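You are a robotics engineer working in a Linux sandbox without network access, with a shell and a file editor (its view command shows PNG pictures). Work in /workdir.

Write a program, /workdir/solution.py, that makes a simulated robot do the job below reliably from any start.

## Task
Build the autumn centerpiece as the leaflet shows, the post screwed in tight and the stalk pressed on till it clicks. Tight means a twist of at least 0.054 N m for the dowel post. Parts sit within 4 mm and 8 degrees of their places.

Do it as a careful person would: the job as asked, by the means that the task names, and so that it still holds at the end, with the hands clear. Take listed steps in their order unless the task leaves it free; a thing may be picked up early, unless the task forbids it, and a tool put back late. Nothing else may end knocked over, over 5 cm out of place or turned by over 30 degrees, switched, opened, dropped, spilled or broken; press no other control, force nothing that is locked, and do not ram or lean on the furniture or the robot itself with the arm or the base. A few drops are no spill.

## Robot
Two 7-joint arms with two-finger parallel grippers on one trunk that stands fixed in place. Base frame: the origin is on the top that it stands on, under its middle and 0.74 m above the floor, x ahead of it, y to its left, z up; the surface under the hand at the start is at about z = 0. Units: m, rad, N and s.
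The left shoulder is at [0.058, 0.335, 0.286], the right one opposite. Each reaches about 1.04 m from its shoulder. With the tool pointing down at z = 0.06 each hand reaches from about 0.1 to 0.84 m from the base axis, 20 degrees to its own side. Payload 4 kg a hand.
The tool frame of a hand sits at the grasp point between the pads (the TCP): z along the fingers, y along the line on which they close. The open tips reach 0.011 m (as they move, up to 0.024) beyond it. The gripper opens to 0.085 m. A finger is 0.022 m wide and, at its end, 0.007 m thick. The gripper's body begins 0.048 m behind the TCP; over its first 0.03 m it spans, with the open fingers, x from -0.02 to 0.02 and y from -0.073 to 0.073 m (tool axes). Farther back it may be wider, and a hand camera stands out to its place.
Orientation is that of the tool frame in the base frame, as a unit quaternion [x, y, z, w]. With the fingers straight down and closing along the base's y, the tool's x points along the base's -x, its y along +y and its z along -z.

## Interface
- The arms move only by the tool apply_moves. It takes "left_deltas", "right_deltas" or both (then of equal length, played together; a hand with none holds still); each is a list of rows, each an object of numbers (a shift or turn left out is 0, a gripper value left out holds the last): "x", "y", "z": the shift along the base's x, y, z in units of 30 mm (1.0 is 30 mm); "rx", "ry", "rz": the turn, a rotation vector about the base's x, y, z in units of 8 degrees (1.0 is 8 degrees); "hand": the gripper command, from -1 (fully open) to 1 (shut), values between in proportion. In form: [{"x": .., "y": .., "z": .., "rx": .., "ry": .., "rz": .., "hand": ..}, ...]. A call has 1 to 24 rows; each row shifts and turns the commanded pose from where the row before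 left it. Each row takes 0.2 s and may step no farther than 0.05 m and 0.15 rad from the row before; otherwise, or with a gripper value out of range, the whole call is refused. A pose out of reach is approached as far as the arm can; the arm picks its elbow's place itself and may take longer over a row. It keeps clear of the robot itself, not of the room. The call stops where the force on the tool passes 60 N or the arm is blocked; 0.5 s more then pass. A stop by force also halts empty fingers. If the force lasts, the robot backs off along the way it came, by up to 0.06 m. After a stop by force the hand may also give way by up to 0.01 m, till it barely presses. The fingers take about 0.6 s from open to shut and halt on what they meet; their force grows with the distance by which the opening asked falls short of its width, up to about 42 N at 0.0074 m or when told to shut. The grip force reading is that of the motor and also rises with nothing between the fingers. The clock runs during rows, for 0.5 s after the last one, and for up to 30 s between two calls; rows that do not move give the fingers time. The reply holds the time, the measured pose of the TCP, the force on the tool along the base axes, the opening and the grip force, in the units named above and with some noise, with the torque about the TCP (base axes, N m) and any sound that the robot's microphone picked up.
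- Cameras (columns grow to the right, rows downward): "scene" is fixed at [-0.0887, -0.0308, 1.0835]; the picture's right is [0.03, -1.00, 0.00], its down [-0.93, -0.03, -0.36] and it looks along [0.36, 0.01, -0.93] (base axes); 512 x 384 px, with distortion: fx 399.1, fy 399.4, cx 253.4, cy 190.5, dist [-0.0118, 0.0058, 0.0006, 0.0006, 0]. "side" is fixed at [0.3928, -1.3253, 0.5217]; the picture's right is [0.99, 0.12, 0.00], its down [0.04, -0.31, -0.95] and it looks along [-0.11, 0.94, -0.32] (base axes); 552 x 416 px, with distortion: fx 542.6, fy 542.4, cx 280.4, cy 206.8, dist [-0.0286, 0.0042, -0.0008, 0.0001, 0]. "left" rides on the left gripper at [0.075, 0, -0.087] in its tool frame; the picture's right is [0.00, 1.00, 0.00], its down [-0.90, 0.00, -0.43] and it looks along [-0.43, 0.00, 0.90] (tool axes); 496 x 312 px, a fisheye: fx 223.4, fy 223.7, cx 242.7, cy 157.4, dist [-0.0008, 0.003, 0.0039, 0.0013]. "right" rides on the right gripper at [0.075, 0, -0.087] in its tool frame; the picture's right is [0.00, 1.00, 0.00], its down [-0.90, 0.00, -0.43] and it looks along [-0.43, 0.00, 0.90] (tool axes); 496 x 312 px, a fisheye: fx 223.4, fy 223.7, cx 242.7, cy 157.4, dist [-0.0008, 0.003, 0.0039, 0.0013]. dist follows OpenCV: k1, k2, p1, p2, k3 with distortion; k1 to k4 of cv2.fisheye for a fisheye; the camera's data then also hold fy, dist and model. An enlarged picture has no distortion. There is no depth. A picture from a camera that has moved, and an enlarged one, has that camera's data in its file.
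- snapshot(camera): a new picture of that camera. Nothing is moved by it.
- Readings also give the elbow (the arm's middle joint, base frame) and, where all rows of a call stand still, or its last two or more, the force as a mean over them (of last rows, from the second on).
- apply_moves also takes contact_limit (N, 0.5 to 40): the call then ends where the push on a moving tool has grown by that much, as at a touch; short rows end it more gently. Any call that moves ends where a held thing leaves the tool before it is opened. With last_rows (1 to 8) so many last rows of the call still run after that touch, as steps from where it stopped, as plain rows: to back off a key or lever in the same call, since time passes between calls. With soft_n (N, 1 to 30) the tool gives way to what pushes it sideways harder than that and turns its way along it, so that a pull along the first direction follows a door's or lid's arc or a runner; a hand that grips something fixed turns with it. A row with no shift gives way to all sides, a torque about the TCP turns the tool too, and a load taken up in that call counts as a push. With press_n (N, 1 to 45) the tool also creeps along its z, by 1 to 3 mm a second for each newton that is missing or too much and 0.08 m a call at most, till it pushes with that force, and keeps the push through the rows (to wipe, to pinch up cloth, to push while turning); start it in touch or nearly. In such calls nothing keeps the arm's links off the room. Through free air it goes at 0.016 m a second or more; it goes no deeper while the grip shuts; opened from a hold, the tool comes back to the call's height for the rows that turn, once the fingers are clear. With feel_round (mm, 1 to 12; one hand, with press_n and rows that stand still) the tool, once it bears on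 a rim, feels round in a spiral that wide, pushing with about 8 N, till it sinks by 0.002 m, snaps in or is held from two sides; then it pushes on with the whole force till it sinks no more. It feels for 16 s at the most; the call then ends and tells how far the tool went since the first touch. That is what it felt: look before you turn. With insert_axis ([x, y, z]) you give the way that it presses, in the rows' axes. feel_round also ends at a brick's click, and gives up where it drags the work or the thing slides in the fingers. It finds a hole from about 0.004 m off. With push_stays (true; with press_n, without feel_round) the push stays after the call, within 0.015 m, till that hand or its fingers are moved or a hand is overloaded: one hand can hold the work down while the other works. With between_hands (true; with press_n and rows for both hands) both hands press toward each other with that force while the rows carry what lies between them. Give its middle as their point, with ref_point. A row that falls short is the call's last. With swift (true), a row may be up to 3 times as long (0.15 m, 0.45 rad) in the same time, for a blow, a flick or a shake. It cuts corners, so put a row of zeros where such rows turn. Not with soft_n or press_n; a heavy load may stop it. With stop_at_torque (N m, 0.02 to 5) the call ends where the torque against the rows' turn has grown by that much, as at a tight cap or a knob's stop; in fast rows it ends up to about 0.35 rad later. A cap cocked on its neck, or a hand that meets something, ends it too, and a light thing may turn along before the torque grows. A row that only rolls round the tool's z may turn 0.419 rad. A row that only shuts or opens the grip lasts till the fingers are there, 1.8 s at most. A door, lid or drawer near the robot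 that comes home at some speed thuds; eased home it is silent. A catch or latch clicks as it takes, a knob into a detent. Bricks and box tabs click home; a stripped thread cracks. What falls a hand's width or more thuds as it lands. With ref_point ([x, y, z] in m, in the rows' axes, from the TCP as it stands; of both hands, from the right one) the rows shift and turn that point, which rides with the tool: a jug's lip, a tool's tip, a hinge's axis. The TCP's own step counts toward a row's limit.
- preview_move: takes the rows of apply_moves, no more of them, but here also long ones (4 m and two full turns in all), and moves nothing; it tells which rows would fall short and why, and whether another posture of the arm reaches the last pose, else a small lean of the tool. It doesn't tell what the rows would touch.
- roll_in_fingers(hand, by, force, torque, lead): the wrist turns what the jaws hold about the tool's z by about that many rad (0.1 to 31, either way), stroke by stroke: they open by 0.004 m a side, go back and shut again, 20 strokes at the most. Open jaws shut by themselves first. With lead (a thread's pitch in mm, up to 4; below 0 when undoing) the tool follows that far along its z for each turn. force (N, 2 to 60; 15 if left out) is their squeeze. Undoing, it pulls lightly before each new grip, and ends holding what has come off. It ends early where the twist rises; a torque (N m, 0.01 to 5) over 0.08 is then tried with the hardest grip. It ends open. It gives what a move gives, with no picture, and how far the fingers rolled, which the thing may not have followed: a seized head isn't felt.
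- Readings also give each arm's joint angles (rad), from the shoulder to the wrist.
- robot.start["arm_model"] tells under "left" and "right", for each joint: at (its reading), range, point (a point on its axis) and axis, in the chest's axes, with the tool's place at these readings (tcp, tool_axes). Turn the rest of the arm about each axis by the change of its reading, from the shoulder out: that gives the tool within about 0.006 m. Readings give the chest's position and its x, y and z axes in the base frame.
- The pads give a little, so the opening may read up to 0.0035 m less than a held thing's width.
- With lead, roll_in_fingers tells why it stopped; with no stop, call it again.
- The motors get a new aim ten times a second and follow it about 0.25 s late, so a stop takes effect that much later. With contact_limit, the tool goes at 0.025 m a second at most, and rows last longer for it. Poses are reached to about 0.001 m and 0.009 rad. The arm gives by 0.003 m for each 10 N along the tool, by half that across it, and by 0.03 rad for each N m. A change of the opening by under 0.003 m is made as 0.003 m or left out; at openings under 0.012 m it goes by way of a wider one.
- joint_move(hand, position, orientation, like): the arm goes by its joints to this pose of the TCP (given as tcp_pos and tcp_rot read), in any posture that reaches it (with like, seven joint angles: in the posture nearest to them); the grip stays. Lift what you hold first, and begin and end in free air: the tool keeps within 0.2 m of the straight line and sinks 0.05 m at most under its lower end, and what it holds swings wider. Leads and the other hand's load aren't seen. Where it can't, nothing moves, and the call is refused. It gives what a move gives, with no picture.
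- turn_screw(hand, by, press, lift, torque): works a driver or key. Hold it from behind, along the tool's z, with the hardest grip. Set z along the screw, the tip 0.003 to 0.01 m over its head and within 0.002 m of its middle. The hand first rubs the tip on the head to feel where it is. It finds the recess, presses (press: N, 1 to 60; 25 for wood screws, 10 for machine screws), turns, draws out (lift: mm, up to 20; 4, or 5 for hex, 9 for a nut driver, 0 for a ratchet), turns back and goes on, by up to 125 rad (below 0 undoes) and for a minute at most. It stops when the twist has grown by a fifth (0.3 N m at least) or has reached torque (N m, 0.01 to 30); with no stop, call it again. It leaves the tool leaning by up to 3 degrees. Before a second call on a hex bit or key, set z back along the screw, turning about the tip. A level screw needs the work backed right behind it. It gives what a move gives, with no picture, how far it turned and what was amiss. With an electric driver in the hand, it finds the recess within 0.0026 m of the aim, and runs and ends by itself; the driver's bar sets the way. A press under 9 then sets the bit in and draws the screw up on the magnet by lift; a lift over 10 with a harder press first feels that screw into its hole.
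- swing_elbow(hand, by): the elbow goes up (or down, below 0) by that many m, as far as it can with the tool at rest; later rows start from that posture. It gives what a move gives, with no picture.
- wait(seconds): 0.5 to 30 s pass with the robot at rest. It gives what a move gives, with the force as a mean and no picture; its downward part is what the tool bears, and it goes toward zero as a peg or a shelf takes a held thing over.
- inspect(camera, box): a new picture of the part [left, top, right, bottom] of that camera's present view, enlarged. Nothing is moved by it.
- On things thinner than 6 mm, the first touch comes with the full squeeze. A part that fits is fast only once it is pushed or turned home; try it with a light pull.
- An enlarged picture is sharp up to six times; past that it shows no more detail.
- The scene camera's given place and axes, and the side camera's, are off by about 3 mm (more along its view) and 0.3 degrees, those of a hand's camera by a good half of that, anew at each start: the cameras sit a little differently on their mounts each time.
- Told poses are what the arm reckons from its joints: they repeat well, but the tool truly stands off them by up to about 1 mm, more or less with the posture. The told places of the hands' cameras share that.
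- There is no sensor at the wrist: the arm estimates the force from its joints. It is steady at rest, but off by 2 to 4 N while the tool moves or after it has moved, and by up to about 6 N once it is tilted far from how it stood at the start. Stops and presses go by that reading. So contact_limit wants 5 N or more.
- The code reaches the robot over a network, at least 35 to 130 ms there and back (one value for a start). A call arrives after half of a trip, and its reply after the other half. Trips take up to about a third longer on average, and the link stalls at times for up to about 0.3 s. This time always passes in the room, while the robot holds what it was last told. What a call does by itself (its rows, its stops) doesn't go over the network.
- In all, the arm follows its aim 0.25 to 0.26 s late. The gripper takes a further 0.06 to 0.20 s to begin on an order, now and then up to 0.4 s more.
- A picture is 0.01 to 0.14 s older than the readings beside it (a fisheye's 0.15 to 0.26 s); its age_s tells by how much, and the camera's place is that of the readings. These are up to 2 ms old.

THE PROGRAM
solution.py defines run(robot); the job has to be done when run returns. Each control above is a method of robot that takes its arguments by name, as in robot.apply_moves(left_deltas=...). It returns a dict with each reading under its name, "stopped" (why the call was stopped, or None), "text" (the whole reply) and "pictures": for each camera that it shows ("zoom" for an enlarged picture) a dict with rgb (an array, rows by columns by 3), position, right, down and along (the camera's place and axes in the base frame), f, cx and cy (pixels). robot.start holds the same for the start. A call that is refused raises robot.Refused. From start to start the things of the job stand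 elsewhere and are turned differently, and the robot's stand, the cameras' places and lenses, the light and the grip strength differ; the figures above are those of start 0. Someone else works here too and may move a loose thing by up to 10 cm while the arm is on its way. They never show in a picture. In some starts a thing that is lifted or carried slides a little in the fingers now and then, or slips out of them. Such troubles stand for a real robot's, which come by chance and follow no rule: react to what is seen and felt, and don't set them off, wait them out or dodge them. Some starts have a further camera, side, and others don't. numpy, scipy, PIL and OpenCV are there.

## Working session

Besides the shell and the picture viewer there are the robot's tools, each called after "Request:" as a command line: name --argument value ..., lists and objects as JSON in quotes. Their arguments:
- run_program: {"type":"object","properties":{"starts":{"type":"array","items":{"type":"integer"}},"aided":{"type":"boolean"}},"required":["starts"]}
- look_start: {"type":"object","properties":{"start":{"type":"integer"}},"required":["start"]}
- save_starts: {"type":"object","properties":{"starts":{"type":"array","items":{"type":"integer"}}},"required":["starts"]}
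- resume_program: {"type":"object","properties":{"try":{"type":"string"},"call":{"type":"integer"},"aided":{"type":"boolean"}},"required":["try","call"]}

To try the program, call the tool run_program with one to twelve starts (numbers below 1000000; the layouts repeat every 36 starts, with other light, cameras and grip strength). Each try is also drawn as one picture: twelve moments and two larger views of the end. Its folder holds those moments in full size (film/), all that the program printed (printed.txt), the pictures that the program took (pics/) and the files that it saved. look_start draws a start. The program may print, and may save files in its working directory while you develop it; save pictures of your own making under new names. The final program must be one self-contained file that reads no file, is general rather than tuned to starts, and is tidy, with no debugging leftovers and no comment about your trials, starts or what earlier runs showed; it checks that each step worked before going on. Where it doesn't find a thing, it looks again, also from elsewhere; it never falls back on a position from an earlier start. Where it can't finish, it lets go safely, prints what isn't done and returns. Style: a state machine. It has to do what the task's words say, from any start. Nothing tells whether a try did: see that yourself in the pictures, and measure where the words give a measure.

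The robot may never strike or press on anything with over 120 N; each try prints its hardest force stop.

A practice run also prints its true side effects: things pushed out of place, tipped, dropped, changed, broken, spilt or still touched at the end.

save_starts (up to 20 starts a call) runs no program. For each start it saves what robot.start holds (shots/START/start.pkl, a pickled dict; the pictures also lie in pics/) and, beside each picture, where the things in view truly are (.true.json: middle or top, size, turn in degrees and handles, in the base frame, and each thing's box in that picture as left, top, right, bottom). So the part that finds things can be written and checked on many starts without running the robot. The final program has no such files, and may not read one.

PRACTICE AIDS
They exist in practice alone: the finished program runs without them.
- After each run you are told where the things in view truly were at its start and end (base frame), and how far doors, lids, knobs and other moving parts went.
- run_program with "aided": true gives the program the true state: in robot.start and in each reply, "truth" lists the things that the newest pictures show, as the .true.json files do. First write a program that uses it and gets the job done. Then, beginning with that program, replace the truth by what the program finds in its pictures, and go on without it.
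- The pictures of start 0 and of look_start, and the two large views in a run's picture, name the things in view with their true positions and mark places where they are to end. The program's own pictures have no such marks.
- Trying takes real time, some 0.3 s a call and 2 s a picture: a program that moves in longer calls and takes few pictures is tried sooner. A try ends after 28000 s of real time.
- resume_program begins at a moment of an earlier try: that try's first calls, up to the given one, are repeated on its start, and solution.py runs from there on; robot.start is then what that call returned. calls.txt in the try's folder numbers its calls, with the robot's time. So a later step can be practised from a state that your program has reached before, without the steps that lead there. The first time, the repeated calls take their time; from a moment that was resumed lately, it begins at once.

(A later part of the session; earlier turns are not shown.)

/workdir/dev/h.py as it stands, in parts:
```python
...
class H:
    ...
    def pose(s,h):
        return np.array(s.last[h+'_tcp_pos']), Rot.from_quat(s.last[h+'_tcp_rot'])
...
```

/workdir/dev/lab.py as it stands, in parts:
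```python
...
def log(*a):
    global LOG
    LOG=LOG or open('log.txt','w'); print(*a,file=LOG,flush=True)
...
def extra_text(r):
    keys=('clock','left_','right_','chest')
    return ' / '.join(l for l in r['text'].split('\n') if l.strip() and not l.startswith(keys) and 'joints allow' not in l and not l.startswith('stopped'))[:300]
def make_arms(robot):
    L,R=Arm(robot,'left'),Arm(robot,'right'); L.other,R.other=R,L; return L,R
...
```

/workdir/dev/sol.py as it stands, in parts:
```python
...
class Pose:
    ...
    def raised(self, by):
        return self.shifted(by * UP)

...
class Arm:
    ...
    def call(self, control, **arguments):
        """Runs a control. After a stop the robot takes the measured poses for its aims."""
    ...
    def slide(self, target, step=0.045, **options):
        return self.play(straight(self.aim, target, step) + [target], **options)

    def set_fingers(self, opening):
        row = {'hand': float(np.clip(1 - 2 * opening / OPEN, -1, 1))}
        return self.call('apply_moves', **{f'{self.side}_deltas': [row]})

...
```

```bash
cd /workdir && cat src/e_arm.py src/f_plan.py
```

```text
# ---------------------------------------------------------------- the arms

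OPEN = 0.085
UPPER_ARM, FOREARM, WRIST = 0.4208, 0.3144, 0.3095


def rows_between(start, poses):
    rows = []
    for pose in poses:
        step = np.r_[(pose.p - start.p) / 0.03, rotvec(pose.axes @ start.axes.T) / (8 * DEG)]
        rows.append(dict(zip(('x', 'y', 'z', 'rx', 'ry', 'rz'), map(float, step))))
        start = pose
    return rows


def straight(start, end, step=0.045):
    count = max(np.linalg.norm(end.p - start.p) / step,
                np.linalg.norm(rotvec(end.axes @ start.axes.T)) / 0.14, 1)
    count = int(np.ceil(count))
    return [start.toward(end, (i + 1) / count) for i in range(count)]


class Arm:
    """One arm: its readings, the pose last asked of it, and what it holds."""

    def __init__(self, robot, side):
        self.robot, self.side = robot, side
        self.sign = 1 if side == 'left' else -1
        self.shoulder = np.array([0.059, 0.335 * self.sign, 0.286])
        self.other = None
        self.load = None             # the held part, with its pose in the tool frame
        self.read(robot.start)
        self.aim = self.pose

    def read(self, reply):
        def reading(name):
            return np.array(reply[f'{self.side}_{name}'], float)
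        self.pose = Pose(reading('tcp_pos'), Rotation.from_quat(reading('tcp_rot')).as_matrix())
        self.joints, self.force = reading('joint angles'), reading('wrist_force')
        self.width = float(reading('grip_width'))

    def call(self, control, **arguments):
        """Runs a control. After a stop the robot takes the measured poses for its aims."""
        reply = getattr(self.robot, control)(**arguments)
        for arm in (self, self.other):
            arm.read(reply)
            if reply['stopped']:
                arm.aim = arm.pose
        return reply

    def play(self, poses, opening=None, **options):
        """Runs through the poses, one a row. Returns the last reply."""
        rows = rows_between(self.aim, poses)
        if opening is not None:
            rows[0]['hand'] = float(np.clip(1 - 2 * opening / OPEN, -1, 1))
        for first in range(0, len(rows), 24):
            self.aim = poses[min(first + 24, len(poses)) - 1]
            reply = self.call('apply_moves', **{f'{self.side}_deltas': rows[first:first + 24]}, **options)
            if reply['stopped']:
                break
        return reply

    def slide(self, target, step=0.045, **options):
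        return self.play(straight(self.aim, target, step) + [target], **options)

    def set_fingers(self, opening):
        row = {'hand': float(np.clip(1 - 2 * opening / OPEN, -1, 1))}
        return self.call('apply_moves', **{f'{self.side}_deltas': [row]})

    def balls(self):
        hand = hand_balls(min(max(self.width, 0), OPEN))
        return hand if self.load is None else np.vstack([hand, part_balls(self.load)])

    def posture(self, places, axes):
        """With the elbow up: the wrist's distance, its bend, and the hand's twist from the last joint's stop."""
        fingers = axes[..., 2]
        reach = places - WRIST * fingers - self.shoulder
        distance = np.linalg.norm(reach, axis=-1)
        ahead = unit(reach)
        upward = unit(UP - ahead * ahead[..., 2:])
        cosine = np.clip((FOREARM ** 2 + distance ** 2 - UPPER_ARM ** 2) / (2 * FOREARM * distance), -1, 1)
        forearm = ahead * cosine[..., None] - upward * np.sqrt(1 - cosine ** 2)[..., None]
        hinge = unit(np.cross(forearm, fingers))
        twist = np.arctan2((hinge * axes[..., 0]).sum(-1), (hinge * axes[..., 1]).sum(-1))
        bend = np.arccos(np.clip((forearm * fingers).sum(-1), -1, 1))
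        return distance, bend, (-self.sign * twist) % (2 * np.pi)

    def strain(self, places, axes):
        """A cost that grows toward the limits of the arm's reach, and is infinite beyond them."""
        distance, bend, twist = self.posture(places, axes)
        margin = np.min([(distance - 0.255) / 0.04, (0.715 - distance) / 0.04, (2.1 - bend) / 0.2,
                         (bend - 0.15) / 0.2, (twist - 0.1) / 0.25, (5.95 - twist) / 0.25], axis=0)
        return np.where(margin > 0, np.exp(-2 * np.maximum(margin, 0)), np.inf)

    def swing(self, start, end, twist=None):
        """Poses from start to end round the shoulder, turning the way that the last joint allows."""
        def polar(pose):
            x, y, z = pose.p - self.shoulder
            return np.array([np.hypot(x, y), np.arctan2(y, x), z])
        if twist is None:
            twist = self.posture(start.p, start.axes)[2]
        first, last = polar(start), polar(end)
        yaw = yaw_of(start.axes)
        expected = last[1] - first[1] + self.sign * (self.posture(end.p, end.axes)[2] - twist)
        turn = expected + wrap(yaw_of(end.axes) - yaw - expected)
        lean = spin(-yaw * UP) @ start.axes
        relean = rotvec(spin(-(yaw + turn) * UP) @ end.axes @ lean.T)
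        length = np.linalg.norm((last - first) * [1, max(first[0], last[0]), 1])
        count = int(np.ceil(max(length / 0.047, (abs(turn) + np.linalg.norm(relean)) / 0.145, 1)))
        poses = []
        for share in np.arange(1, count + 1) / count:
            radius, azimuth, height = first + share * (last - first)
            poses.append(Pose(self.shoulder + radius * heading(azimuth) + height * UP,
                              spin((yaw + share * turn) * UP) @ spin(share * relean) @ lean))
        return poses

    def route(self, start, end, room, balls, twist=None):
        """Straight up, across clear of everything, and straight down."""
        across = [start] + self.swing(start, end, twist)
        places = np.array([pose.p for pose in across])
        points, radii = placed_balls(balls, places, np.array([pose.axes for pose in across]))
        obstacles = room.obstacles()
        level = (places[:, 2] + rise_needed(points, radii, obstacles[obstacles[:, -1] < 0.27], 0.022)).max()
        above_start, above_end = (pose.raised(max(level - pose.p[2], 0)) for pose in (start, end))
        poses = straight(start, above_start) + [above_start] if level > start.p[2] else []
        poses += self.swing(above_start, above_end, twist) + [above_end]
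        return poses + (straight(above_end, end) + [end] if level > end.p[2] else [])

    def route_from_here(self, end, room):
        return self.route(self.aim, end, room, self.balls(), np.pi - self.joints[6])

    def reaches(self, poses):
        """Asks the robot whether the arm can follow these poses from where it is."""
        picks = sorted(set(np.linspace(len(poses) - 1, 0, 24).round().astype(int)))
        rows = rows_between(self.aim, [poses[i] for i in picks])
        try:
            return 'fall short' not in self.robot.preview_move(**{f'{self.side}_deltas': rows})['text']
        except self.robot.Refused:
            return False

    def travel(self, end, room, opening=None):
        reply = self.play(self.route_from_here(end, room), opening)
        if reply['stopped']:
            raise Trouble(f"the {self.side} arm was stopped on its way: {reply['stopped']}")
        self.expect_at(end)

    def expect_at(self, pose):
        off = np.linalg.norm(self.pose.p - pose.p) + 0.1 * np.linalg.norm(rotvec(self.pose.axes @ pose.axes.T))
        if off > 0.008:
            self.aim = self.pose
            raise Trouble(f'the {self.side} arm fell short by {off:.3f} m')


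# ---------------------------------------------------------------- choosing a grip

@dataclass
class Plan:
    pick: Pose        # of the tool
    place: Pose
    opening: float    # of the fingers on the way down
    cost: float


def nearby(prisms, point, reach=0.3):
    return prisms[[beside(point, obstacle) < reach for obstacle in prisms]]


def crowding(arm, room, balls, places, axes, prisms):
    """For each pose, a cost for narrow gaps and strained postures; infinite where the hand doesn't fit."""
    cost = arm.strain(places, axes) + arm.strain(places + 0.1 * UP, axes)
    able = np.isfinite(cost)
    if able.any():
        points, radii = placed_balls(balls, places[able], axes[able])
        gaps = clearances(points, radii, prisms)
        blocked = (gaps.min(1) < 0.0005) | room.under_shelf(points + 0.1 * UP, radii)
        cost[able] += np.where(blocked, np.inf, 3 * np.exp(-np.maximum(gaps, 0) / 0.004).sum(1))
    return cost


def grip_in_part(kind, yaws, tilt):
    """Tool places and axes in a part's frame."""
    axes = tool_axes(yaws, tilt)
    return kind.grip_at * UP - axes[..., 2] * (fingertip(kind.width) - kind.grip_depth), axes


def grip_yaws(kind):
    return np.array([0, np.pi]) if kind.flat else np.arange(0, 360, 7.5) * DEG


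def drop_height(kind, tilt):
    """How far over its seat a part must be let go, for the fingers to clear what it rests on."""
    lowest = kind.grip_at - kind.grip_depth * np.cos(tilt) - 0.011 * abs(np.sin(tilt))
    floor = 0 if kind is STALK else kind.enters
    return max(0.0, floor + 0.002 - lowest)


def place_options(arm, room, kind, seat, tilt, balls=None):
    """Tool poses that bring a part, gripped at this tilt, to its seat, with their costs."""
    places, axes = grip_in_part(kind, grip_yaws(kind), tilt)
    places, axes = seat.out(places) + drop_height(kind, tilt) * UP, seat.axes @ axes
    balls = np.vstack([hand_balls(kind.width), hand_balls(min(kind.width + 0.008, OPEN))])
    cost = crowding(arm, room, balls, places, axes, nearby(room.obstacles(), seat.p))
    return [(cost[i], Pose(places[i], axes[i])) for i in np.argsort(cost) if np.isfinite(cost[i])]


def pick_options(arm, room, part, tilt):
    """Tool poses and openings that take hold of a part at this tilt, with their costs."""
    kind = part.kind
    places, axes = grip_in_part(kind, grip_yaws(kind), tilt)
    places, axes = part.pose.out(places), part.pose.axes @ axes
    roll = abs(axes[:, 2, 1])
    able = (roll < 0.27) & (axes[:, 2, 2] < -0.5)
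    places, axes, roll = places[able], axes[able], roll[able]
    prisms = nearby(room.obstacles(without=part), part.middle)
    options = []
    for spare, price in ((0.016, 0.0), (0.009, 0.5), (0.005, 1.5)):
        opening = min(max(kind.width, 2 * kind.radius * (not kind.flat)) + spare, OPEN)
        balls = np.vstack([hand_balls(opening), hand_balls(kind.width)[:20]])
        cost = crowding(arm, room, balls, places, axes, prisms) + price + 4 * roll
        options += [(cost[i], Pose(places[i], axes[i]), opening) for i in np.flatnonzero(np.isfinite(cost))]
    return sorted(options, key=lambda option: option[0])


def distinct(options, count):
    """The cheapest options that differ in their direction."""
    kept = []
    for option in options:
        if len(kept) < count and all(option[1].axes[:, 1] @ other[1].axes[:, 1] < 0.9 for other in kept):
            kept.append(option)
    return kept


def plans(arm, room, part, seat):
    """Ways to take a part to its seat in one grip, best first."""
    found = []
    for rank, tilt in enumerate(part.kind.tilts):
        picks = distinct(pick_options(arm, room, part, tilt), 4)
        places = distinct(place_options(arm, room, part.kind, seat, tilt), 4) if picks else []
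        for pick_cost, pick, opening in picks:
            for place_cost, place in places:
                twists = [arm.posture(pose.p, pose.axes)[2] for pose in (pick, place)]
                cost = pick_cost + place_cost + 0.3 * rank + 0.03 * abs(twists[0] - twists[1])
                found.append(Plan(pick, place, opening, cost))
    return sorted(found, key=lambda plan: plan.cost)
```

```bash
cd /workdir && cat dev/lab.py dev/exp1.py dev/exp2.py dev/exp3.py dev/vt.py dev/t2.py dev/cstat.py dev/truth.py dev/build.py dev/vm.py
```

```text
# experiment helpers (appended to the library for practice runs)
import pickle,sys
NAMES={'dowel post':POST,'large wooden leaf':LARGE_LEAF,'small wooden leaf':SMALL_LEAF,'orange wooden pumpkin':ORANGE,'lilac wooden pumpkin':LILAC,'cream wooden pumpkin':CREAM,'pegged pine cone':CONE,'candle holder':HOLDER,'red silk dahlia':RED,'yellow silk dahlia':YELLOW,'pink silk dahlia':PINK,'dinner candle':CANDLE}
LOG=None
def log(*a):
    global LOG
    LOG=LOG or open('log.txt','w'); print(*a,file=LOG,flush=True)
np.set_printoptions(precision=4,suppress=True,linewidth=200)
def part_of(t):
    k=NAMES[t['name']]; ax=spin(t['yaw']*DEG*UP)
    if t['tilt'] not in (0,180): ax=ax@spin([0,t['tilt']*DEG,0])
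    return Part(k,Pose(np.array(t['centre'])-ax[:,2]*k.height/2,ax))
def true_room(T,post=None):
    room=Room()
    off=np.array(post or [t for t in T if t['name']=='dowel post'][0]['centre'])-[0.445,0.28,0]; off[2]=0
    room.trays={'left':Pose(np.array([0.349,0.282,0])+off),'right':Pose(np.array([0.35,-0.33,0])+off)}
    room.leaflet_y=off[1]
    for t in T:
        if t['name']=='centerpiece plank': room.plank=Pose([*t['centre'][:2],0],spin(t['yaw']*DEG*UP))
        elif t['name'] in NAMES: room.loose.append(part_of(t))
    return room
MOUNT=Pose(np.array([75,0,-87])*MM,np.array([[0,1,0],[-0.9027,0,-0.4302],[-0.4302,0,0.9027]]).T)
def fishbox(P,X,half):
    v=(P@MOUNT).into(X); r=np.hypot(v[0],v[1]); th=np.arctan2(r,v[2])
    u=np.array([242.7,157.4])+223.4*th*v[:2]/max(r,1e-9); s=min(150,max(42,223.4*half/np.linalg.norm(v)))
    u=np.clip(u,s,[496-s,312-s])
    return [int(u[0]-s),int(u[1]-s),int(u[0]+s),int(u[1]+s)]
VIEWS=[]
def shot(arm,X,half,tag,**extra):
    z=arm.robot.inspect(camera=arm.side,box=fishbox(arm.pose,X,half)); pic=z['pictures']['zoom']
    VIEWS.append(dict(tag=tag,side=arm.side,pic={k:v for k,v in pic.items() if k!='rgb'},png=cv2.imencode('.png',pic['rgb'])[1],truth=z.get('truth'),tool=(arm.pose.p,arm.pose.axes),width=arm.width,**extra))
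    pickle.dump(VIEWS,open('views.pkl','wb'))
    return z
def show(arm,tag,r=None,ref=None):
    log(f"{tag:22s}",'t=%.1f'%r['clock'] if r else '','off',np.round((arm.pose.p-(ref or arm.aim).p)*1000,1),'rot',np.round(rotvec(arm.pose.axes@(ref or arm.aim).axes.T)/DEG,2),'F',arm.force,'w=%.4f'%arm.width,((r or {}).get('stopped') or '')[:60], extra_text(r) if r else '')
def extra_text(r):
    keys=('clock','left_','right_','chest')
    return ' / '.join(l for l in r['text'].split('\n') if l.strip() and not l.startswith(keys) and 'joints allow' not in l and not l.startswith('stopped'))[:300]
def make_arms(robot):
    L,R=Arm(robot,'left'),Arm(robot,'right'); L.other,R.other=R,L; return L,R
def park(arm,room):
    y=room.trays[arm.side].p[1]+0.15*arm.sign
    arm.travel(Pose([0.33,y,0.27],tool_axes(arm.sign*90*DEG)),room)
def eye_pose(X,az,el,dist,off=10):
    tilt=(90-el+off-25.48)*DEG; ax=tool_axes(az*DEG,tilt)
    d=heading(np.array(az*DEG))*np.cos(el*DEG)-UP*np.sin(el*DEG)
    return Pose(np.array(X)-dist*d-ax@MOUNT.p,ax)

def sync(room,T):
    for t in T or []:
        if t['name']=='centerpiece plank':
            new=Pose([*t['centre'][:2],0],spin(t['yaw']*DEG*UP))
            room.plank=new
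        elif t['name'] in NAMES:
            n=part_of(t); c=[p for p in room.loose if p.kind is n.kind and np.linalg.norm(p.middle-n.middle)<0.11]
            if c and n.middle[2]<0.08: c[0].pose=n.pose
def true_of(T,kind,near):
    c=[part_of(t) for t in T or [] if NAMES.get(t['name']) is kind]
    return min(c,key=lambda p:np.linalg.norm(p.middle-near)) if c else None
def run(robot):
    L,R=make_arms(robot); room=true_room(robot.start['truth'])
    log([p.kind.name for p in room.loose])
    post=[p for p in room.loose if p.kind is POST][0]
    seat=room.plank@Pose([*HOLES['post'][:2],PLANK_TOP-POST.enters])
    plan=plans(L,room,post,seat)[0]
    L.travel(plan.pick.raised(0.04),room,plan.opening); show(L,'hover')
    shot(L,post.pose.out([0,0,0.12]),0.04,'pre')
    r=L.slide(plan.pick,0.015); show(L,'down',r)
    r=L.set_fingers(0); show(L,'closed',r)
    room.loose.remove(post); L.load=Part(POST,L.pose.inverse()@post.pose)
    r=L.slide(plan.pick.raised(0.04),0.01); show(L,'lift',r)
    L.travel(plan.place.raised(0.025),room); show(L,'over')
    mouth=seat.p+POST.enters*UP
    shot(L,mouth+0.01*UP,0.03,'own')
    for az in (100,110,90,120,70):
        P=eye_pose(mouth,az,33,0.24,-8)
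        if R.reaches(R.route_from_here(P,room)): break
    log('eye',az,P.p)
    try: R.travel(P,room)
    except Trouble as e: log(e)
    shot(R,mouth+0.015*UP,0.03,'other')
    r=L.slide(plan.place.raised(0.012),0.01); show(L,'near',r)
    shot(R,mouth+0.015*UP,0.03,'other')
    r=L.slide(plan.place.raised(-0.003),0.003,contact_limit=6); show(L,'touch',r,plan.place)
    shot(R,mouth+0.015*UP,0.03,'other')
    shot(L,mouth+0.01*UP,0.03,'own')
    r=L.call('apply_moves',left_deltas=[{}]*3,press_n=8,feel_round=4); show(L,'feel',r,plan.place); L.aim=L.pose
    shot(R,mouth+0.015*UP,0.03,'other')
    for i in range(3):
        r=L.call('roll_in_fingers',hand='left',by=20,force=15,torque=0.07,lead=1.0); show(L,'roll',r,plan.place); L.aim=L.pose
        log(r['text'])
        shot(R,mouth+0.015*UP,0.03,'other')
        if r['stopped'] or 'tight' in r['text'] or 'twist' in r['text']: break
    r=L.set_fingers(0.03)
    r=L.slide(L.pose.raised(0.06)); show(L,'up',r)
    shot(R,mouth+0.06*UP,0.09,'other')
def fetch(arm,room,part,seat,mouth_z,tag):
    k=part.kind
    P=plans(arm,room,part,seat)
    for plan in P[:8]:
        up=max(0.03,part.middle[2]+k.height/2+0.025-plan.pick.p[2]+0.01)
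        r1=arm.route_from_here(plan.pick.raised(up),room)+[plan.pick]
        r2=arm.route(plan.pick,plan.place,room,arm.balls())
        if arm.reaches(r1) and arm.reaches(r1+r2): break
    else:
        log(tag,'no plan',len(P)); return False
    log('==',tag,arm.side,'tilt %.0f'%np.degrees(np.arcsin(-plan.place.axes[2,0])),'cost %.1f'%plan.cost,'open',plan.opening)
    arm.travel(plan.pick.raised(up),room,plan.opening)
    z=shot(arm,part.middle,max(k.radius,k.height/2)+0.012,'pre',kind=k.name)
    old=part.pose; sync(room,z['truth'])
    if np.linalg.norm(old.p-part.pose.p)>0.003: log('MOVED',old.p,part.pose.p); return fetch(arm,room,part,seat,mouth_z,tag)
    r=arm.slide(plan.pick,0.02,); show(arm,'down',r)
    r=arm.set_fingers(0); show(arm,'closed',r)
    room.loose.remove(part); held=arm.pose.inverse()@part.pose; held.p[1]=0 if k.blade is None else held.p[1]
    arm.load=Part(k,held)
    r=arm.slide(plan.pick.raised(0.03),0.01); show(arm,'lift',r)
    place=plan.place
    if k.blade is None:
        foot=place.out(held.p); place=place.shifted([seat.p[0]-foot[0],seat.p[1]-foot[1],seat.p[2]+drop_height(k,np.arcsin(-place.axes[2,0]))-foot[2]])
    foot=place.out(held.p); entry=place.raised(mouth_z-foot[2]); mouth=np.r_[seat.p[:2],mouth_z]
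    side=entry.axes[:,1]*0.05
    arm.travel(entry.raised(0.04).shifted(side),room)
    shot(arm,mouth,0.03,'aside',kind=k.name,mouth=mouth)
    arm.slide(entry.raised(0.04)); r=arm.slide(entry.raised(0.012),0.015); show(arm,'over',r)
    z=shot(arm,mouth+(0.006+min(k.height/2,0.03))*UP,max(k.radius,min(k.height/2,0.035))+0.014,'over',kind=k.name,mouth=mouth)
    t=true_of(z['truth'],k,mouth)
    if t: log('   true foot - mouth',np.round((t.pose.p-mouth)*1000,1),'axis',t.pose.axis)
    depth=entry.p[2]-place.p[2]; probe=min(depth,0.007)
    r=arm.slide(entry.raised(0.003),0.01)
    r=arm.slide(entry.raised(-probe),0.003,contact_limit=6); show(arm,'probe',r,entry)
    if r['stopped'] and entry.p[2]-arm.pose.p[2]<0.003:
        shot(arm,mouth+0.01*UP,0.035,'blocked',kind=k.name,mouth=mouth)
        r=arm.call('apply_moves',**{arm.side+'_deltas':[{}]*2},press_n=8,feel_round=4,insert_axis=[0,0,-1]); show(arm,'feel',r,entry); arm.aim=arm.pose
        place=Pose([*arm.pose.p[:2],place.p[2]],place.axes)
    if arm.pose.p[2]>place.p[2]+0.001:
        r=arm.slide(place,0.005,contact_limit=10); show(arm,'lower',r,place)
    if k.enters:
        r=arm.slide(place.raised(-0.012),0.002,contact_limit=15); show(arm,'press',r,place)
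    z=shot(arm,mouth+0.01*UP,0.04,'seated',kind=k.name,mouth=mouth)
    r=arm.set_fingers(min(arm.width+0.009,OPEN)); show(arm,'open',r,place); arm.load=None
    r=arm.slide(entry.raised(0.045),0.02); show(arm,'up',r)
    z=shot(arm,seat.p+k.height/2*UP,max(k.radius,k.height/2)+0.015,'after',kind=k.name,mouth=mouth)
    t=true_of(z['truth'],k,seat.p)
    if t: log('   true foot - seat',np.round((t.pose.p-seat.p)*1000,1),'axis',t.pose.axis,'yaw',np.degrees(np.arctan2(t.pose.axes[1,0],t.pose.axes[0,0])))
    sync(room,z['truth'])
    room.built.append(Part(k,seat)); return True
def run(robot):
    L,R=make_arms(robot); arms={'left':L,'right':R}
    room=true_room(robot.snapshot(camera='side')['truth']+[],post=[0.445,0.23,0])
    for t in robot.snapshot(camera='scene')['truth']:
        if t['name'] in NAMES and all(np.linalg.norm(p.middle-t['centre'])>0.003 for p in room.loose): room.loose.append(part_of(t))
    post=[p for p in room.loose if p.kind is POST][0]; room.loose.remove(post); room.built.append(post)
    log([p.kind.name for p in room.loose])
    park(R,room); park(L,room)
    z=PLANK_TOP; steps=[]
    for k in (LARGE_LEAF,ORANGE,SMALL_LEAF,LILAC,CREAM): steps.append((k,'post',z,0.159)); z+=k.height
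    steps+=[(CONE,'cone left',.014,.031),(CONE,'cone right',.014,.031),(HOLDER,'holder left',.021,.031),(HOLDER,'holder right',.021,.031),(YELLOW,'dahlia middle',.011,.031),(RED,'dahlia left',.011,.031),(PINK,'dahlia right',.011,.031),(CANDLE,'holder left',.035,.053),(CANDLE,'holder right',.035,.053)]
    last=None
    for k,h,z,mz in steps:
        seat=room.plank@Pose([*HOLES[h][:2],z]); c=sorted([p for p in room.loose if p.kind is k],key=lambda p:p.middle[1])
        if not c: log(k.name,'missing'); continue
        part=c[-1] if len(c)>1 and seat.p[1]>room.plank.out([0,HOLES[h][1],0])[1] else c[0]
        a=L if part.middle[1]>room.trays['left'].p[1]-0.3 else R
        try:
            if last is a.other: park(last,room)
            last=a
            fetch(a,room,part,seat,mz,k.name+' '+h)
        except Trouble as e:
            log('TROUBLE',e); break
    park(last,room)
def shotbox(arm,box,tag):
    z=arm.robot.inspect(camera=arm.side,box=box); pic=z['pictures']['zoom']
    if not VIEWS: log(list(z.keys()))
    VIEWS.append(dict(tag=tag,side=arm.side,pic={k:v for k,v in pic.items() if k!='rgb'},png=cv2.imencode('.png',pic['rgb'])[1],truth=z.get('truth'),tool=(arm.pose.p,arm.pose.axes),width=arm.width))
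def run(robot):
    L,R=make_arms(robot); room=Room(); true=true_room(robot.start['truth']) if any(t['name']=='dowel post' for t in robot.start['truth']) else None
    def at(arm,y,w=None):
        ax=tool_axes(arm.sign*90*DEG,-9*DEG)
        try: arm.travel(Pose(np.array([0.31,y,0.47])-ax@MOUNT.p,ax),room,w)
        except Trouble as e: log(e)
        shotbox(arm,[88,10,258,180],'survey'); shotbox(arm,[228,10,398,180],'survey')
    def fingers(arm):
        for w in (0.03,0.06):
            arm.set_fingers(w); shotbox(arm,[183,140,303,260] if w<0.04 else [163,130,323,290],'fingers')
        arm.set_fingers(OPEN)
    at(R,-0.33); at(L,0.24); fingers(L); at(L,0.03); at(L,0.24); VIEWS.pop(); VIEWS.pop(); at(R,-0.12); fingers(R)
    T={(t['name'],tuple(t['centre'])):t for v in VIEWS for t in v['truth']}
    true=true_room(list(T.values()))
    if true.trays['left'].p[1]>0.25: at(L,true.trays['left'].p[1]+0.09)
    if true.trays['right'].p[1]-0.17<-0.38: at(R,true.trays['right'].p[1]-0.17)
    pickle.dump(VIEWS,open('views.pkl','wb'))
from truth import *
import pickle,time
np.set_printoptions(precision=2,suppress=True,linewidth=200)
MOUNT0=Pose(np.array([75,0,-87])*MM,np.array([[0,1,0],[-0.9027,0,-0.4302],[-0.4302,0,0.9027]]).T)
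def picture_of(v,offset=(0,0,0)):
    d=dict(v['pic']); d['rgb']=cv2.imdecode(v['png'],1)
    ax=np.array([d['right'],d['down'],d['along']]).T; u,_,w=np.linalg.svd(ax); ax=u@w
    if 'tool' in v: p=v['tool'][0]; wd=v['width']
    else: p=v['reading'][v['side']+'_tcp_pos']; wd=v['reading'][v['side']+'_grip_width']
    tool=Pose(p,ax@MOUNT0.axes.T)
    P=Picture(d,Pose(tool.out(MOUNT0.p+offset),ax),tool,wd); P.v=v; P.raw=d['rgb']; return P
def views(run): return pickle.load(open(f'/workdir/runs/{run}/views.pkl','rb'))
def draw(im,P,edges,col=(0,255,255),s=1):
    e=edges.only(P.shows(edges.points))
    for u,o in zip(P.project(e.points),e.outer):
        cv2.circle(im,tuple(int(x) for x in np.round(((u+0.5)*s-0.5)*16)),12,col if o else (0,255,0),-1,cv2.LINE_AA,4)
    return im
def over(P,kind,pose,txt='',s=1):
    im=cv2.resize(P.raw,None,fx=s,fy=s,interpolation=cv2.INTER_CUBIC); draw(im,P,edges_of(kind,pose,P),s=s); cv2.putText(im,txt,(3,14),0,0.45,(255,255,0),1); return im
def sheet(ims,cols,name='m.png',w=None):
    if w: ims=[cv2.resize(i,None,fx=w/max(i.shape[:2]),fy=w/max(i.shape[:2]),interpolation=cv2.INTER_AREA) for i in ims]
    h=max(i.shape[0] for i in ims); w=max(i.shape[1] for i in ims)
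    ims=[cv2.copyMakeBorder(i,0,h-i.shape[0],0,w-i.shape[1],0) for i in ims]
    while len(ims)%cols: ims.append(np.zeros_like(ims[0]))
    cv2.imwrite('/workdir/'+name,np.vstack([np.hstack(ims[i:i+cols]) for i in range(0,len(ims),cols)])[...,::-1])
KINDS={k.name:k for k in list(NAMES.values())+[STALK]}
from vt import *
ims=[]
for v in views('012_start3'):
    if v['tag']!='pre': continue
    P=picture_of(v); k=KINDS[v['kind']]
    c=[part_of(t) for t in v['truth'] if NAMES.get(t['name']) is k]; c=min(c,key=lambda p:np.linalg.norm(P.project(p.middle)-248))
    t0=time.time(); f=fit_part(k,c.pose.shifted([0.003,-0.003,0]),freedom((4,4,1),(0,0,5 if k.flat else 0)),[P])
    print(k.name,(f.pose.p-c.pose.p)*1000,'%.2f'%f.support,f.lines,'%.2fs'%(time.time()-t0))
    ims.append(over(P,k,f.pose,k.name))
del ims[4]
sheet(ims[:12],4,w=400)
from truth import *
import pickle,glob,sys
def feats(rgb):
    lg=np.log(cv2.GaussianBlur(rgb.astype('f4'),(0,0),1.0)+6)
    return np.dstack([lg[...,0]-lg[...,1],lg[...,2]-lg[...,1],lg[...,1]])
def proj(pic,X):
    c=(np.asarray(X)-pic['position'])@np.array([pic['right'],pic['down'],pic['along']]).T
    return np.stack([pic['f']*c[...,0]/c[...,2]+pic['cx'],pic['f']*c[...,1]/c[...,2]+pic['cy']],-1)
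def mask(pic,part,shape,shrink,zr=None):
    m=np.zeros(shape,'u1'); k=part.kind
    if k.blade is not None:
        b=k.blade; P=np.r_[b,b[::-1]*[1,-1],b*[-1,-1],b[::-1]*[-1,1]]; P=P*(1-shrink/k.width*2.2)
        cv2.fillPoly(m,[proj(pic,part.pose.out(np.c_[P,np.full(len(P),k.height)])).astype('i4')],1); return m>0
    a=np.linspace(0,6.283,24); o=k.outline
    if zr: o=o[(o[:,0]>=zr[0])&(o[:,0]<=zr[1])]
    lo,hi=(o[0,0]+shrink,o[-1,0]-shrink) if shrink>0 else (o[0,0]+shrink,o[-1,0]-shrink)
    C=[proj(pic,part.pose.out(np.c_[max(r-shrink,1e-4)*np.cos(a),max(r-shrink,1e-4)*np.sin(a),np.full(24,np.clip(z,lo,hi) if shrink>0 else z)])) for z,r in o]
    for A,B in zip(C,C[1:]): cv2.fillConvexPoly(m,cv2.convexHull(np.r_[A,B].astype('i4')),1)
    return m>0
if __name__=='__main__':
    S={}; rng=np.random.default_rng(0)
    for run in glob.glob('/workdir/runs/008_*')+['/workdir/runs/012_start3']:
        for v in pickle.load(open(run+'/views.pkl','rb')):
            if v['tag'] not in('survey','pre'): continue
            rgb=cv2.imdecode(v['png'],1); F=feats(rgb); allm=np.zeros(F.shape[:2],bool)
            for t in v['truth']:
                if t['name'] not in NAMES: continue
                p=part_of(t)
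                if unit(p.middle-v['pic']['position'])@v['pic']['along']<0.5: continue
                allm|=mask(v['pic'],p,F.shape[:2],-0.005)
                if t['tilt'] not in (0,180,90): continue
                zr=(0.042,1) if 'dahlia' in t['name'] else (0.018,1) if 'cone' in t['name'] else (0.03,1) if t['name'] in('dowel post',) else None
                m=mask(v['pic'],p,F.shape[:2],0.004,zr)
                if m.sum()>30: S.setdefault(p.kind.name,[]).append(F[m][rng.integers(0,m.sum(),300)])
            S.setdefault('bg',[]).append(F[~allm][rng.integers(0,(~allm).sum(),3000)])
    ims=[]
    for k,v in S.items():
        X=np.vstack(v); row=[]
        for B,col in ((np.vstack(S['bg']),0),(X,1)):
            h=np.histogram2d(B[:,1],B[:,0],200,[(-2.4,0.8),(-0.8,2.0)])[0]; g=np.histogram2d(B[:,2],B[:,1],(80,200),[(2,5.6),(-2.4,0.8)])[0]
            h=np.vstack([h,g]); row.append(np.clip(np.log1p(h/len(B)*2e4)/5,0,1))
        im=(np.dstack([row[0],row[0]*.6+row[1]*.4,row[1]])*255).astype('u1'); cv2.putText(im,k,(2,12),0,.45,(0,255,255)); ims.append(im)
        print(k,len(v),np.round(np.median(X,0),2),np.round(X.std(0),2))
    while len(ims)%7: ims.append(ims[0]*0)
    cv2.imwrite('/workdir/m.png',np.vstack([np.hstack(ims[i:i+7]) for i in range(0,len(ims),7)]))
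from sol import *
import json,glob
NAMES={'dowel post':POST,'large wooden leaf':LARGE_LEAF,'small wooden leaf':SMALL_LEAF,'orange wooden pumpkin':ORANGE,'lilac wooden pumpkin':LILAC,'cream wooden pumpkin':CREAM,'pegged pine cone':CONE,'candle holder':HOLDER,'red silk dahlia':RED,'yellow silk dahlia':YELLOW,'pink silk dahlia':PINK,'dinner candle':CANDLE}
def things(n):
    out={}
    for f in glob.glob(f'/workdir/shots/{n%36}/pics/*.true.json'):
        for t in json.load(open(f))['things']: out[(t['name'],tuple(t['centre']))]=t
    return list(out.values())
def part_of(t):
    k=NAMES[t['name']]; ax=spin(t['yaw']*DEG*UP)
    if t['tilt'] not in (0,180): ax=ax@spin([0,t['tilt']*DEG,0])
    return Part(k,Pose(np.array(t['centre'])-ax[:,2]*k.height/2,ax))
def room_of(n):
    T=things(n); room=Room()
    post=[t for t in T if t['name']=='dowel post'][0]; off=np.array(post['centre'])-[0.445,0.28,0]; off[2]=0
    room.trays={'left':Pose(np.array([0.349,0.282,0])+off),'right':Pose(np.array([0.35,-0.33,0])+off)}
    room.leaflet_y=off[1]-(0.14 if n==0 else 0.0)
    for t in T:
        if t['name']=='centerpiece plank': room.plank=Pose([*t['centre'][:2],0],spin(t['yaw']*DEG*UP))
        elif t['name'] in NAMES: room.loose.append(part_of(t))
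    return room
import glob,sys
# build.py [extra files appended]  -> solution.py and dev/sol.py (library copy without extras)
src=''.join(open(f).read() for f in sorted(glob.glob('/workdir/src/*.py')))
open('/workdir/dev/sol.py','w').write(src)
open('/workdir/solution.py','w').write(src+''.join('\n\n'+open(f).read() for f in sys.argv[1:]))
import sys,pickle,cv2,numpy as np
# vm.py run tag(s) cols size [from to]
V=pickle.load(open(sys.argv[1]+'/views.pkl','rb')); tags=sys.argv[2].split(','); cols=int(sys.argv[3]); w=int(sys.argv[4])
ims=[]
for i,v in enumerate(V):
    if v['tag'] in tags or tags==['all']:
        im=cv2.imdecode(v['png'],1)[...,::-1].copy(); s=w/max(im.shape[:2]); im=cv2.resize(im,None,fx=s,fy=s,interpolation=cv2.INTER_AREA)
        im=cv2.copyMakeBorder(im,0,w-im.shape[0],0,w-im.shape[1],0); cv2.putText(im,'%d %s'%(i,v['tag']),(3,14),0,0.45,(0,255,255),1); ims.append(im)
if len(sys.argv)>5: ims=ims[int(sys.argv[5]):int(sys.argv[6])]
while len(ims)%cols: ims.append(np.zeros_like(ims[0]))
cv2.imwrite('/workdir/m.png',np.vstack([np.hstack(ims[i:i+cols]) for i in range(0,len(ims),cols)]))
```

View /workdir/start0/pics/000_scene.png

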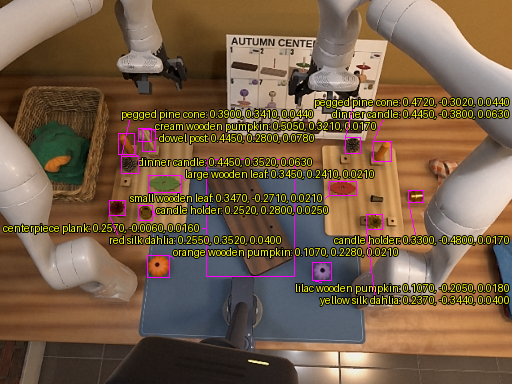

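```bash
cd /workdir && python3 dev/vm.py runs/013_start1 survey 4 400 && cat tt.txt | head -40
```

```text
== start 0 ['scene.png', 'left.png', 'right.png', 'side.png']
  candle holder          [0.252, 0.28, 0.025] yaw -90.0 tilt 0 [0.034, 0.034, 0.032]
  candle holder          [0.33, -0.48, 0.017] yaw -176.0 tilt 90 [0.034, 0.034, 0.032]
  centerpiece plank      [0.257, -0.006, 0.016] yaw 28.0 tilt 0 [0.32, 0.13, 0.031]
  cream wooden pumpkin   [0.505, 0.321, 0.017] yaw -126.0 tilt 27 [0.038, 0.036, 0.028]
  dinner candle          [0.445, -0.38, 0.063] yaw -90.0 tilt 0 [0.021, 0.021, 0.108]
  dinner candle          [0.445, 0.352, 0.063] yaw -90.0 tilt 0 [0.021, 0.021, 0.108]
  dowel post             [0.445, 0.28, 0.078] yaw -90.0 tilt 0 [0.01, 0.01, 0.138]
  large wooden leaf      [0.345, 0.241, 0.021] yaw -90.0 tilt 0 [0.092, 0.048, 0.005]
  lilac wooden pumpkin   [0.107, -0.205, 0.018] yaw -77.0 tilt 0 [0.048, 0.046, 0.035]
  orange wooden pumpkin  [0.107, 0.228, 0.021] yaw 102.0 tilt 0 [0.058, 0.055, 0.042]
  pegged pine cone       [0.39, 0.341, 0.044] yaw 11.0 tilt 0 [0.043, 0.043, 0.069]
  pegged pine cone       [0.472, -0.302, 0.044] yaw 93.0 tilt 0 [0.043, 0.043, 0.069]
  pink silk dahlia       [0.098, -0.474, 0.031] yaw 90.0 tilt 0 [0.041, 0.041, 0.062]
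  red silk dahlia        [0.255, 0.352, 0.04] yaw -90.0 tilt 0 [0.041, 0.041, 0.062]
  small wooden leaf      [0.347, -0.271, 0.021] yaw -90.0 tilt 0 [0.078, 0.04, 0.005]
  yellow silk dahlia     [0.237, -0.344, 0.04] yaw 77.0 tilt 0 [0.041, 0.041, 0.062]
== start 1 ['scene.png', 'left.png', 'right.png', 'side.png']
  candle holder          [0.165, 0.065, 0.016] yaw -168.0 tilt 0 [0.034, 0.034, 0.032]
  candle holder          [0.362, -0.529, 0.025] yaw 125.0 tilt 0 [0.034, 0.034, 0.032]
  centerpiece plank      [0.35, -0.132, 0.016] yaw 67.0 tilt 0 [0.32, 0.13, 0.031]
  cream wooden pumpkin   [0.421, 0.076, 0.023] yaw 103.0 tilt 0 [0.038, 0.036, 0.028]
  dinner candle          [0.445, -0.48, 0.063] yaw -90.0 tilt 0 [0.021, 0.021, 0.108]
  dinner candle          [0.445, 0.252, 0.063] yaw -90.0 tilt 0 [0.021, 0.021, 0.108]
  dowel post             [0.445, 0.18, 0.078] yaw -90.0 tilt 0 [0.01, 0.01, 0.138]
  large wooden leaf      [0.345, 0.141, 0.021] yaw -90.0 tilt 0 [0.092, 0.048, 0.005]
  lilac wooden pumpkin   [0.249, -0.384, 0.027] yaw -126.0 tilt 0 [0.048, 0.046, 0.035]
  orange wooden pumpkin  [0.079, 0.075, 0.021] yaw 15.0 tilt 0 [0.058, 0.055, 0.042]
  pegged pine cone       [0.347, 0.252, 0.044] yaw -90.0 tilt 0 [0.043, 0.043, 0.069]
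  pegged pine cone       [0.425, -0.347, 0.044] yaw 110.0 tilt 0 [0.043, 0.043, 0.069]
  pink silk dahlia       [0.249, -0.524, 0.04] yaw -66.0 tilt 0 [0.041, 0.041, 0.062]
  red silk dahlia        [0.255, 0.252, 0.04] yaw -90.0 tilt 0 [0.041, 0.041, 0.062]
  small wooden leaf      [0.347, -0.371, 0.021] yaw -90.0 tilt 0 [0.078, 0.04, 0.005]
  yellow silk dahlia     [0.106, -0.47, 0.031] yaw 157.0 tilt 0 [0.041, 0.041, 0.062]
== start 2 ['scene.png', 'left.png', 'right.png', 'side.png']
  candle holder          [0.252, 0.33, 0.025] yaw -90.0 tilt 0 
  candle holder          [0.518, -0.37, 0.017] yaw 91.0 tilt 90 
  centerpiece plank      [0.282, 0.016, 0.016] yaw -98.0 tilt 0 [0.32, 0.13, 0.031]
  cream wooden pumpkin   [0.392, 0.38, 0.023] yaw -17.0 tilt 0 
  dinner candle          [0.445, -0.33, 0.063] yaw -90.0 tilt 0 
```

View /workdir/m.png

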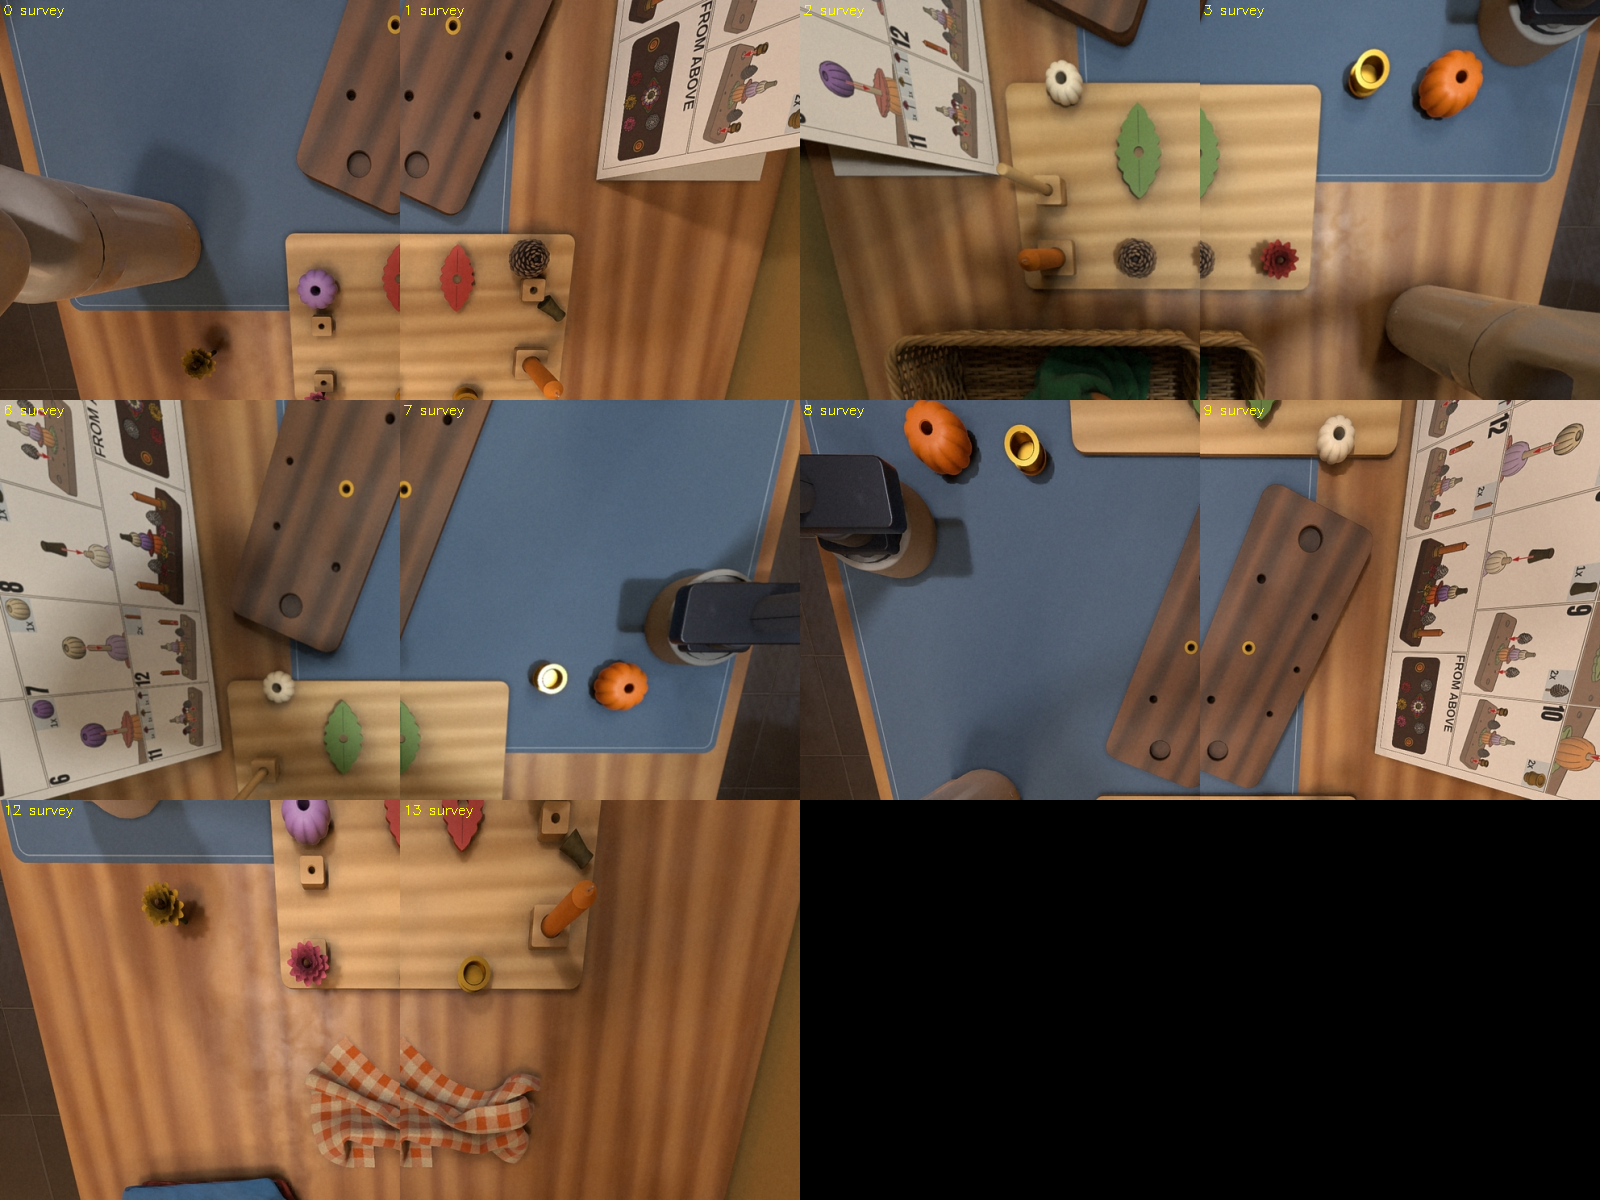

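```bash
cd /workdir && tail -12 runs/011_start3/calls.txt | cut -c1-200; cat runs/011_start3/log.txt | cut -c1-420 | grep -v '^left_\|^right_\|^chest' | tail -14
```

```text
15 27.5 s apply_moves
16 27.6 s inspect
17 27.8 s inspect
18 45.0 s apply_moves
19 45.1 s inspect
20 107.7 s roll_in_fingers
21 107.9 s inspect
22 129.6 s roll_in_fingers
23 129.7 s inspect
24 130.7 s apply_moves
25 131.9 s apply_moves
26 132.1 s inspect
eye 100 [ 0.3209 -0.1753  0.1119]
near                   t=25.4 off [-0.1  0.2 -1. ] rot [-0.13  0.1   0.21] F [0.2 0.9 0.4] w=0.0095  left joints allow a turn about the tool's z of: [5.236, -2.793]
touch                  t=27.5 off [-0.3 -0.3  2.5] rot [-0.14  0.22  0.21] F [-0.1  0.7  1. ] w=0.0095 stopped in row 6 (left hand): the force on the tool changed by as much as was asked; the commanded pose now lies on the row's line, as far along as the tool got left joints allow a turn about the tool's z of: [5.236, -2.793] / stopped in row 6 (left hand): the force on the tool changed by as much as was asked; the c
feel                   t=45.0 off [2.8 5.5 0.1] rot [0.17 0.59 0.09] F [-9.1  8.6 10.6] w=0.0095  left joints allow a turn about the tool's z of: [5.236, -2.793] / the left tool went since the first touch: [0.0031, 0.0058, -0.0025]
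roll                   t=107.7 off [ 1.4  6.6 -2.6] rot [-0.12 -0.01 79.63] F [ 0.2 -0.2 -1. ] w=0.0156  fingers rolled: 17.453 / strokes: 6
clock: 107.7
fingers rolled: 17.453
strokes: 6
roll                   t=129.6 off [ 1.1  5.4 -2.5] rot [   0.68    0.25 -175.4 ] F [-0.7 -0.5 -0.8] w=0.0156 the twist at the wrist rose to the torque asked for fingers rolled: 1.257 / strokes: 3 / stopped: the twist at the wrist rose to the torque asked for
clock: 129.6
fingers rolled: 1.257
strokes: 3
stopped: the twist at the wrist rose to the torque asked for
up                     t=131.9 off [0.3 0.1 0.6] rot [0. 0. 0.] F [ 0.  -0.3 -1.1] w=0.0303  left joints allow a turn about the tool's z of: [2.094, -5.76]
```

```bash
cd /workdir && cat > dev/exp4.py <<'E'
def run(robot):
    L,R=make_arms(robot); z0=L.pose
    for tq in (0.07,0.08,0.09,0.11,0.13,0.16,0.2,0.25,0.3,0.4,0.6):
        r=L.call('roll_in_fingers',hand='left',by=3,force=15,torque=tq,lead=1.0); L.aim=L.pose
        log(tq,'t=%.1f'%r['clock'],np.round((L.pose.p-z0.p)*1000,1),L.force,r['left_wrist_torque'],extra_text(r))
        if 'crack' in r['text']: break
    r=L.set_fingers(0.03)
    r=L.slide(L.pose.raised(0.06))
E
python3 dev/build.py dev/lab.py dev/exp4.py
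```

```text
(no output)
```

Request:
resume_program --try "011_start3" --call 22 --aided true

```text
start 3: the program ran to its end; ended at 378 s after 13 calls; force stops 0; side effects: none; picture: runs/014_start3/film.png
truly, at the start (base frame, m): centerpiece plank middle [0.305, -0.094, 0.016], turned 4.0 degrees; large wooden leaf middle [0.345, 0.191, 0.021], turned -90.0 degrees; orange wooden pumpkin middle [0.258, 0.16, 0.03], turned -90.0 degrees; small wooden leaf middle [0.347, -0.321, 0.021], turned -90.0 degrees; lilac wooden pumpkin middle [0.227, -0.298, 0.027], turned 27.0 degrees; cream wooden pumpkin middle [0.377, 0.076, 0.014], turned -75.0 degrees; candle holder middle [0.086, 0.132, 0.016], turned -153.0 degrees; dinner candle middle [0.445, 0.302, 0.063], turned -90.0 degrees; pegged pine cone middle [0.381, 0.305, 0.044], turned -27.0 degrees; candle holder middle [0.396, -0.465, 0.025], turned -16.0 degrees; dinner candle middle [0.445, -0.43, 0.063], turned -90.0 degrees; pegged pine cone middle [0.435, -0.299, 0.044], turned -12.0 degrees; red silk dahlia middle [0.255, 0.302, 0.04], turned -90.0 degrees; yellow silk dahlia middle [0.113, -0.424, 0.031], turned -71.0 degrees; pink silk dahlia middle [0.241, -0.486, 0.04], turned 100.0 degrees; dowel post middle [0.445, 0.23, 0.078], turned -90.0 degrees
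truly, at the end (base frame, m): centerpiece plank middle [0.307, -0.088, 0.016], turned 4.0 degrees; large wooden leaf middle [0.345, 0.191, 0.021], turned -90.0 degrees; orange wooden pumpkin middle [0.258, 0.16, 0.03], turned -90.0 degrees; small wooden leaf middle [0.347, -0.321, 0.021], turned -90.0 degrees; lilac wooden pumpkin middle [0.227, -0.298, 0.027], turned 27.0 degrees; cream wooden pumpkin middle [0.377, 0.076, 0.014], turned -75.0 degrees; candle holder middle [0.086, 0.132, 0.016], turned -153.0 degrees; dinner candle middle [0.445, 0.302, 0.063], turned -90.0 degrees; pegged pine cone middle [0.381, 0.305, 0.044], turned -27.0 degrees; candle holder middle [0.396, -0.465, 0.025], turned -16.0 degrees; dinner candle middle [0.445, -0.43, 0.063], turned -90.0 degrees; pegged pine cone middle [0.435, -0.299, 0.044], turned -12.0 degrees; red silk dahlia middle [0.255, 0.302, 0.04], turned -90.0 degrees; yellow silk dahlia middle [0.113, -0.424, 0.031], turned -71.0 degrees; pink silk dahlia middle [0.241, -0.486, 0.04], turned 100.0 degrees; dowel post middle [0.306, -0.073, 0.09], turned -124.0 degrees
```

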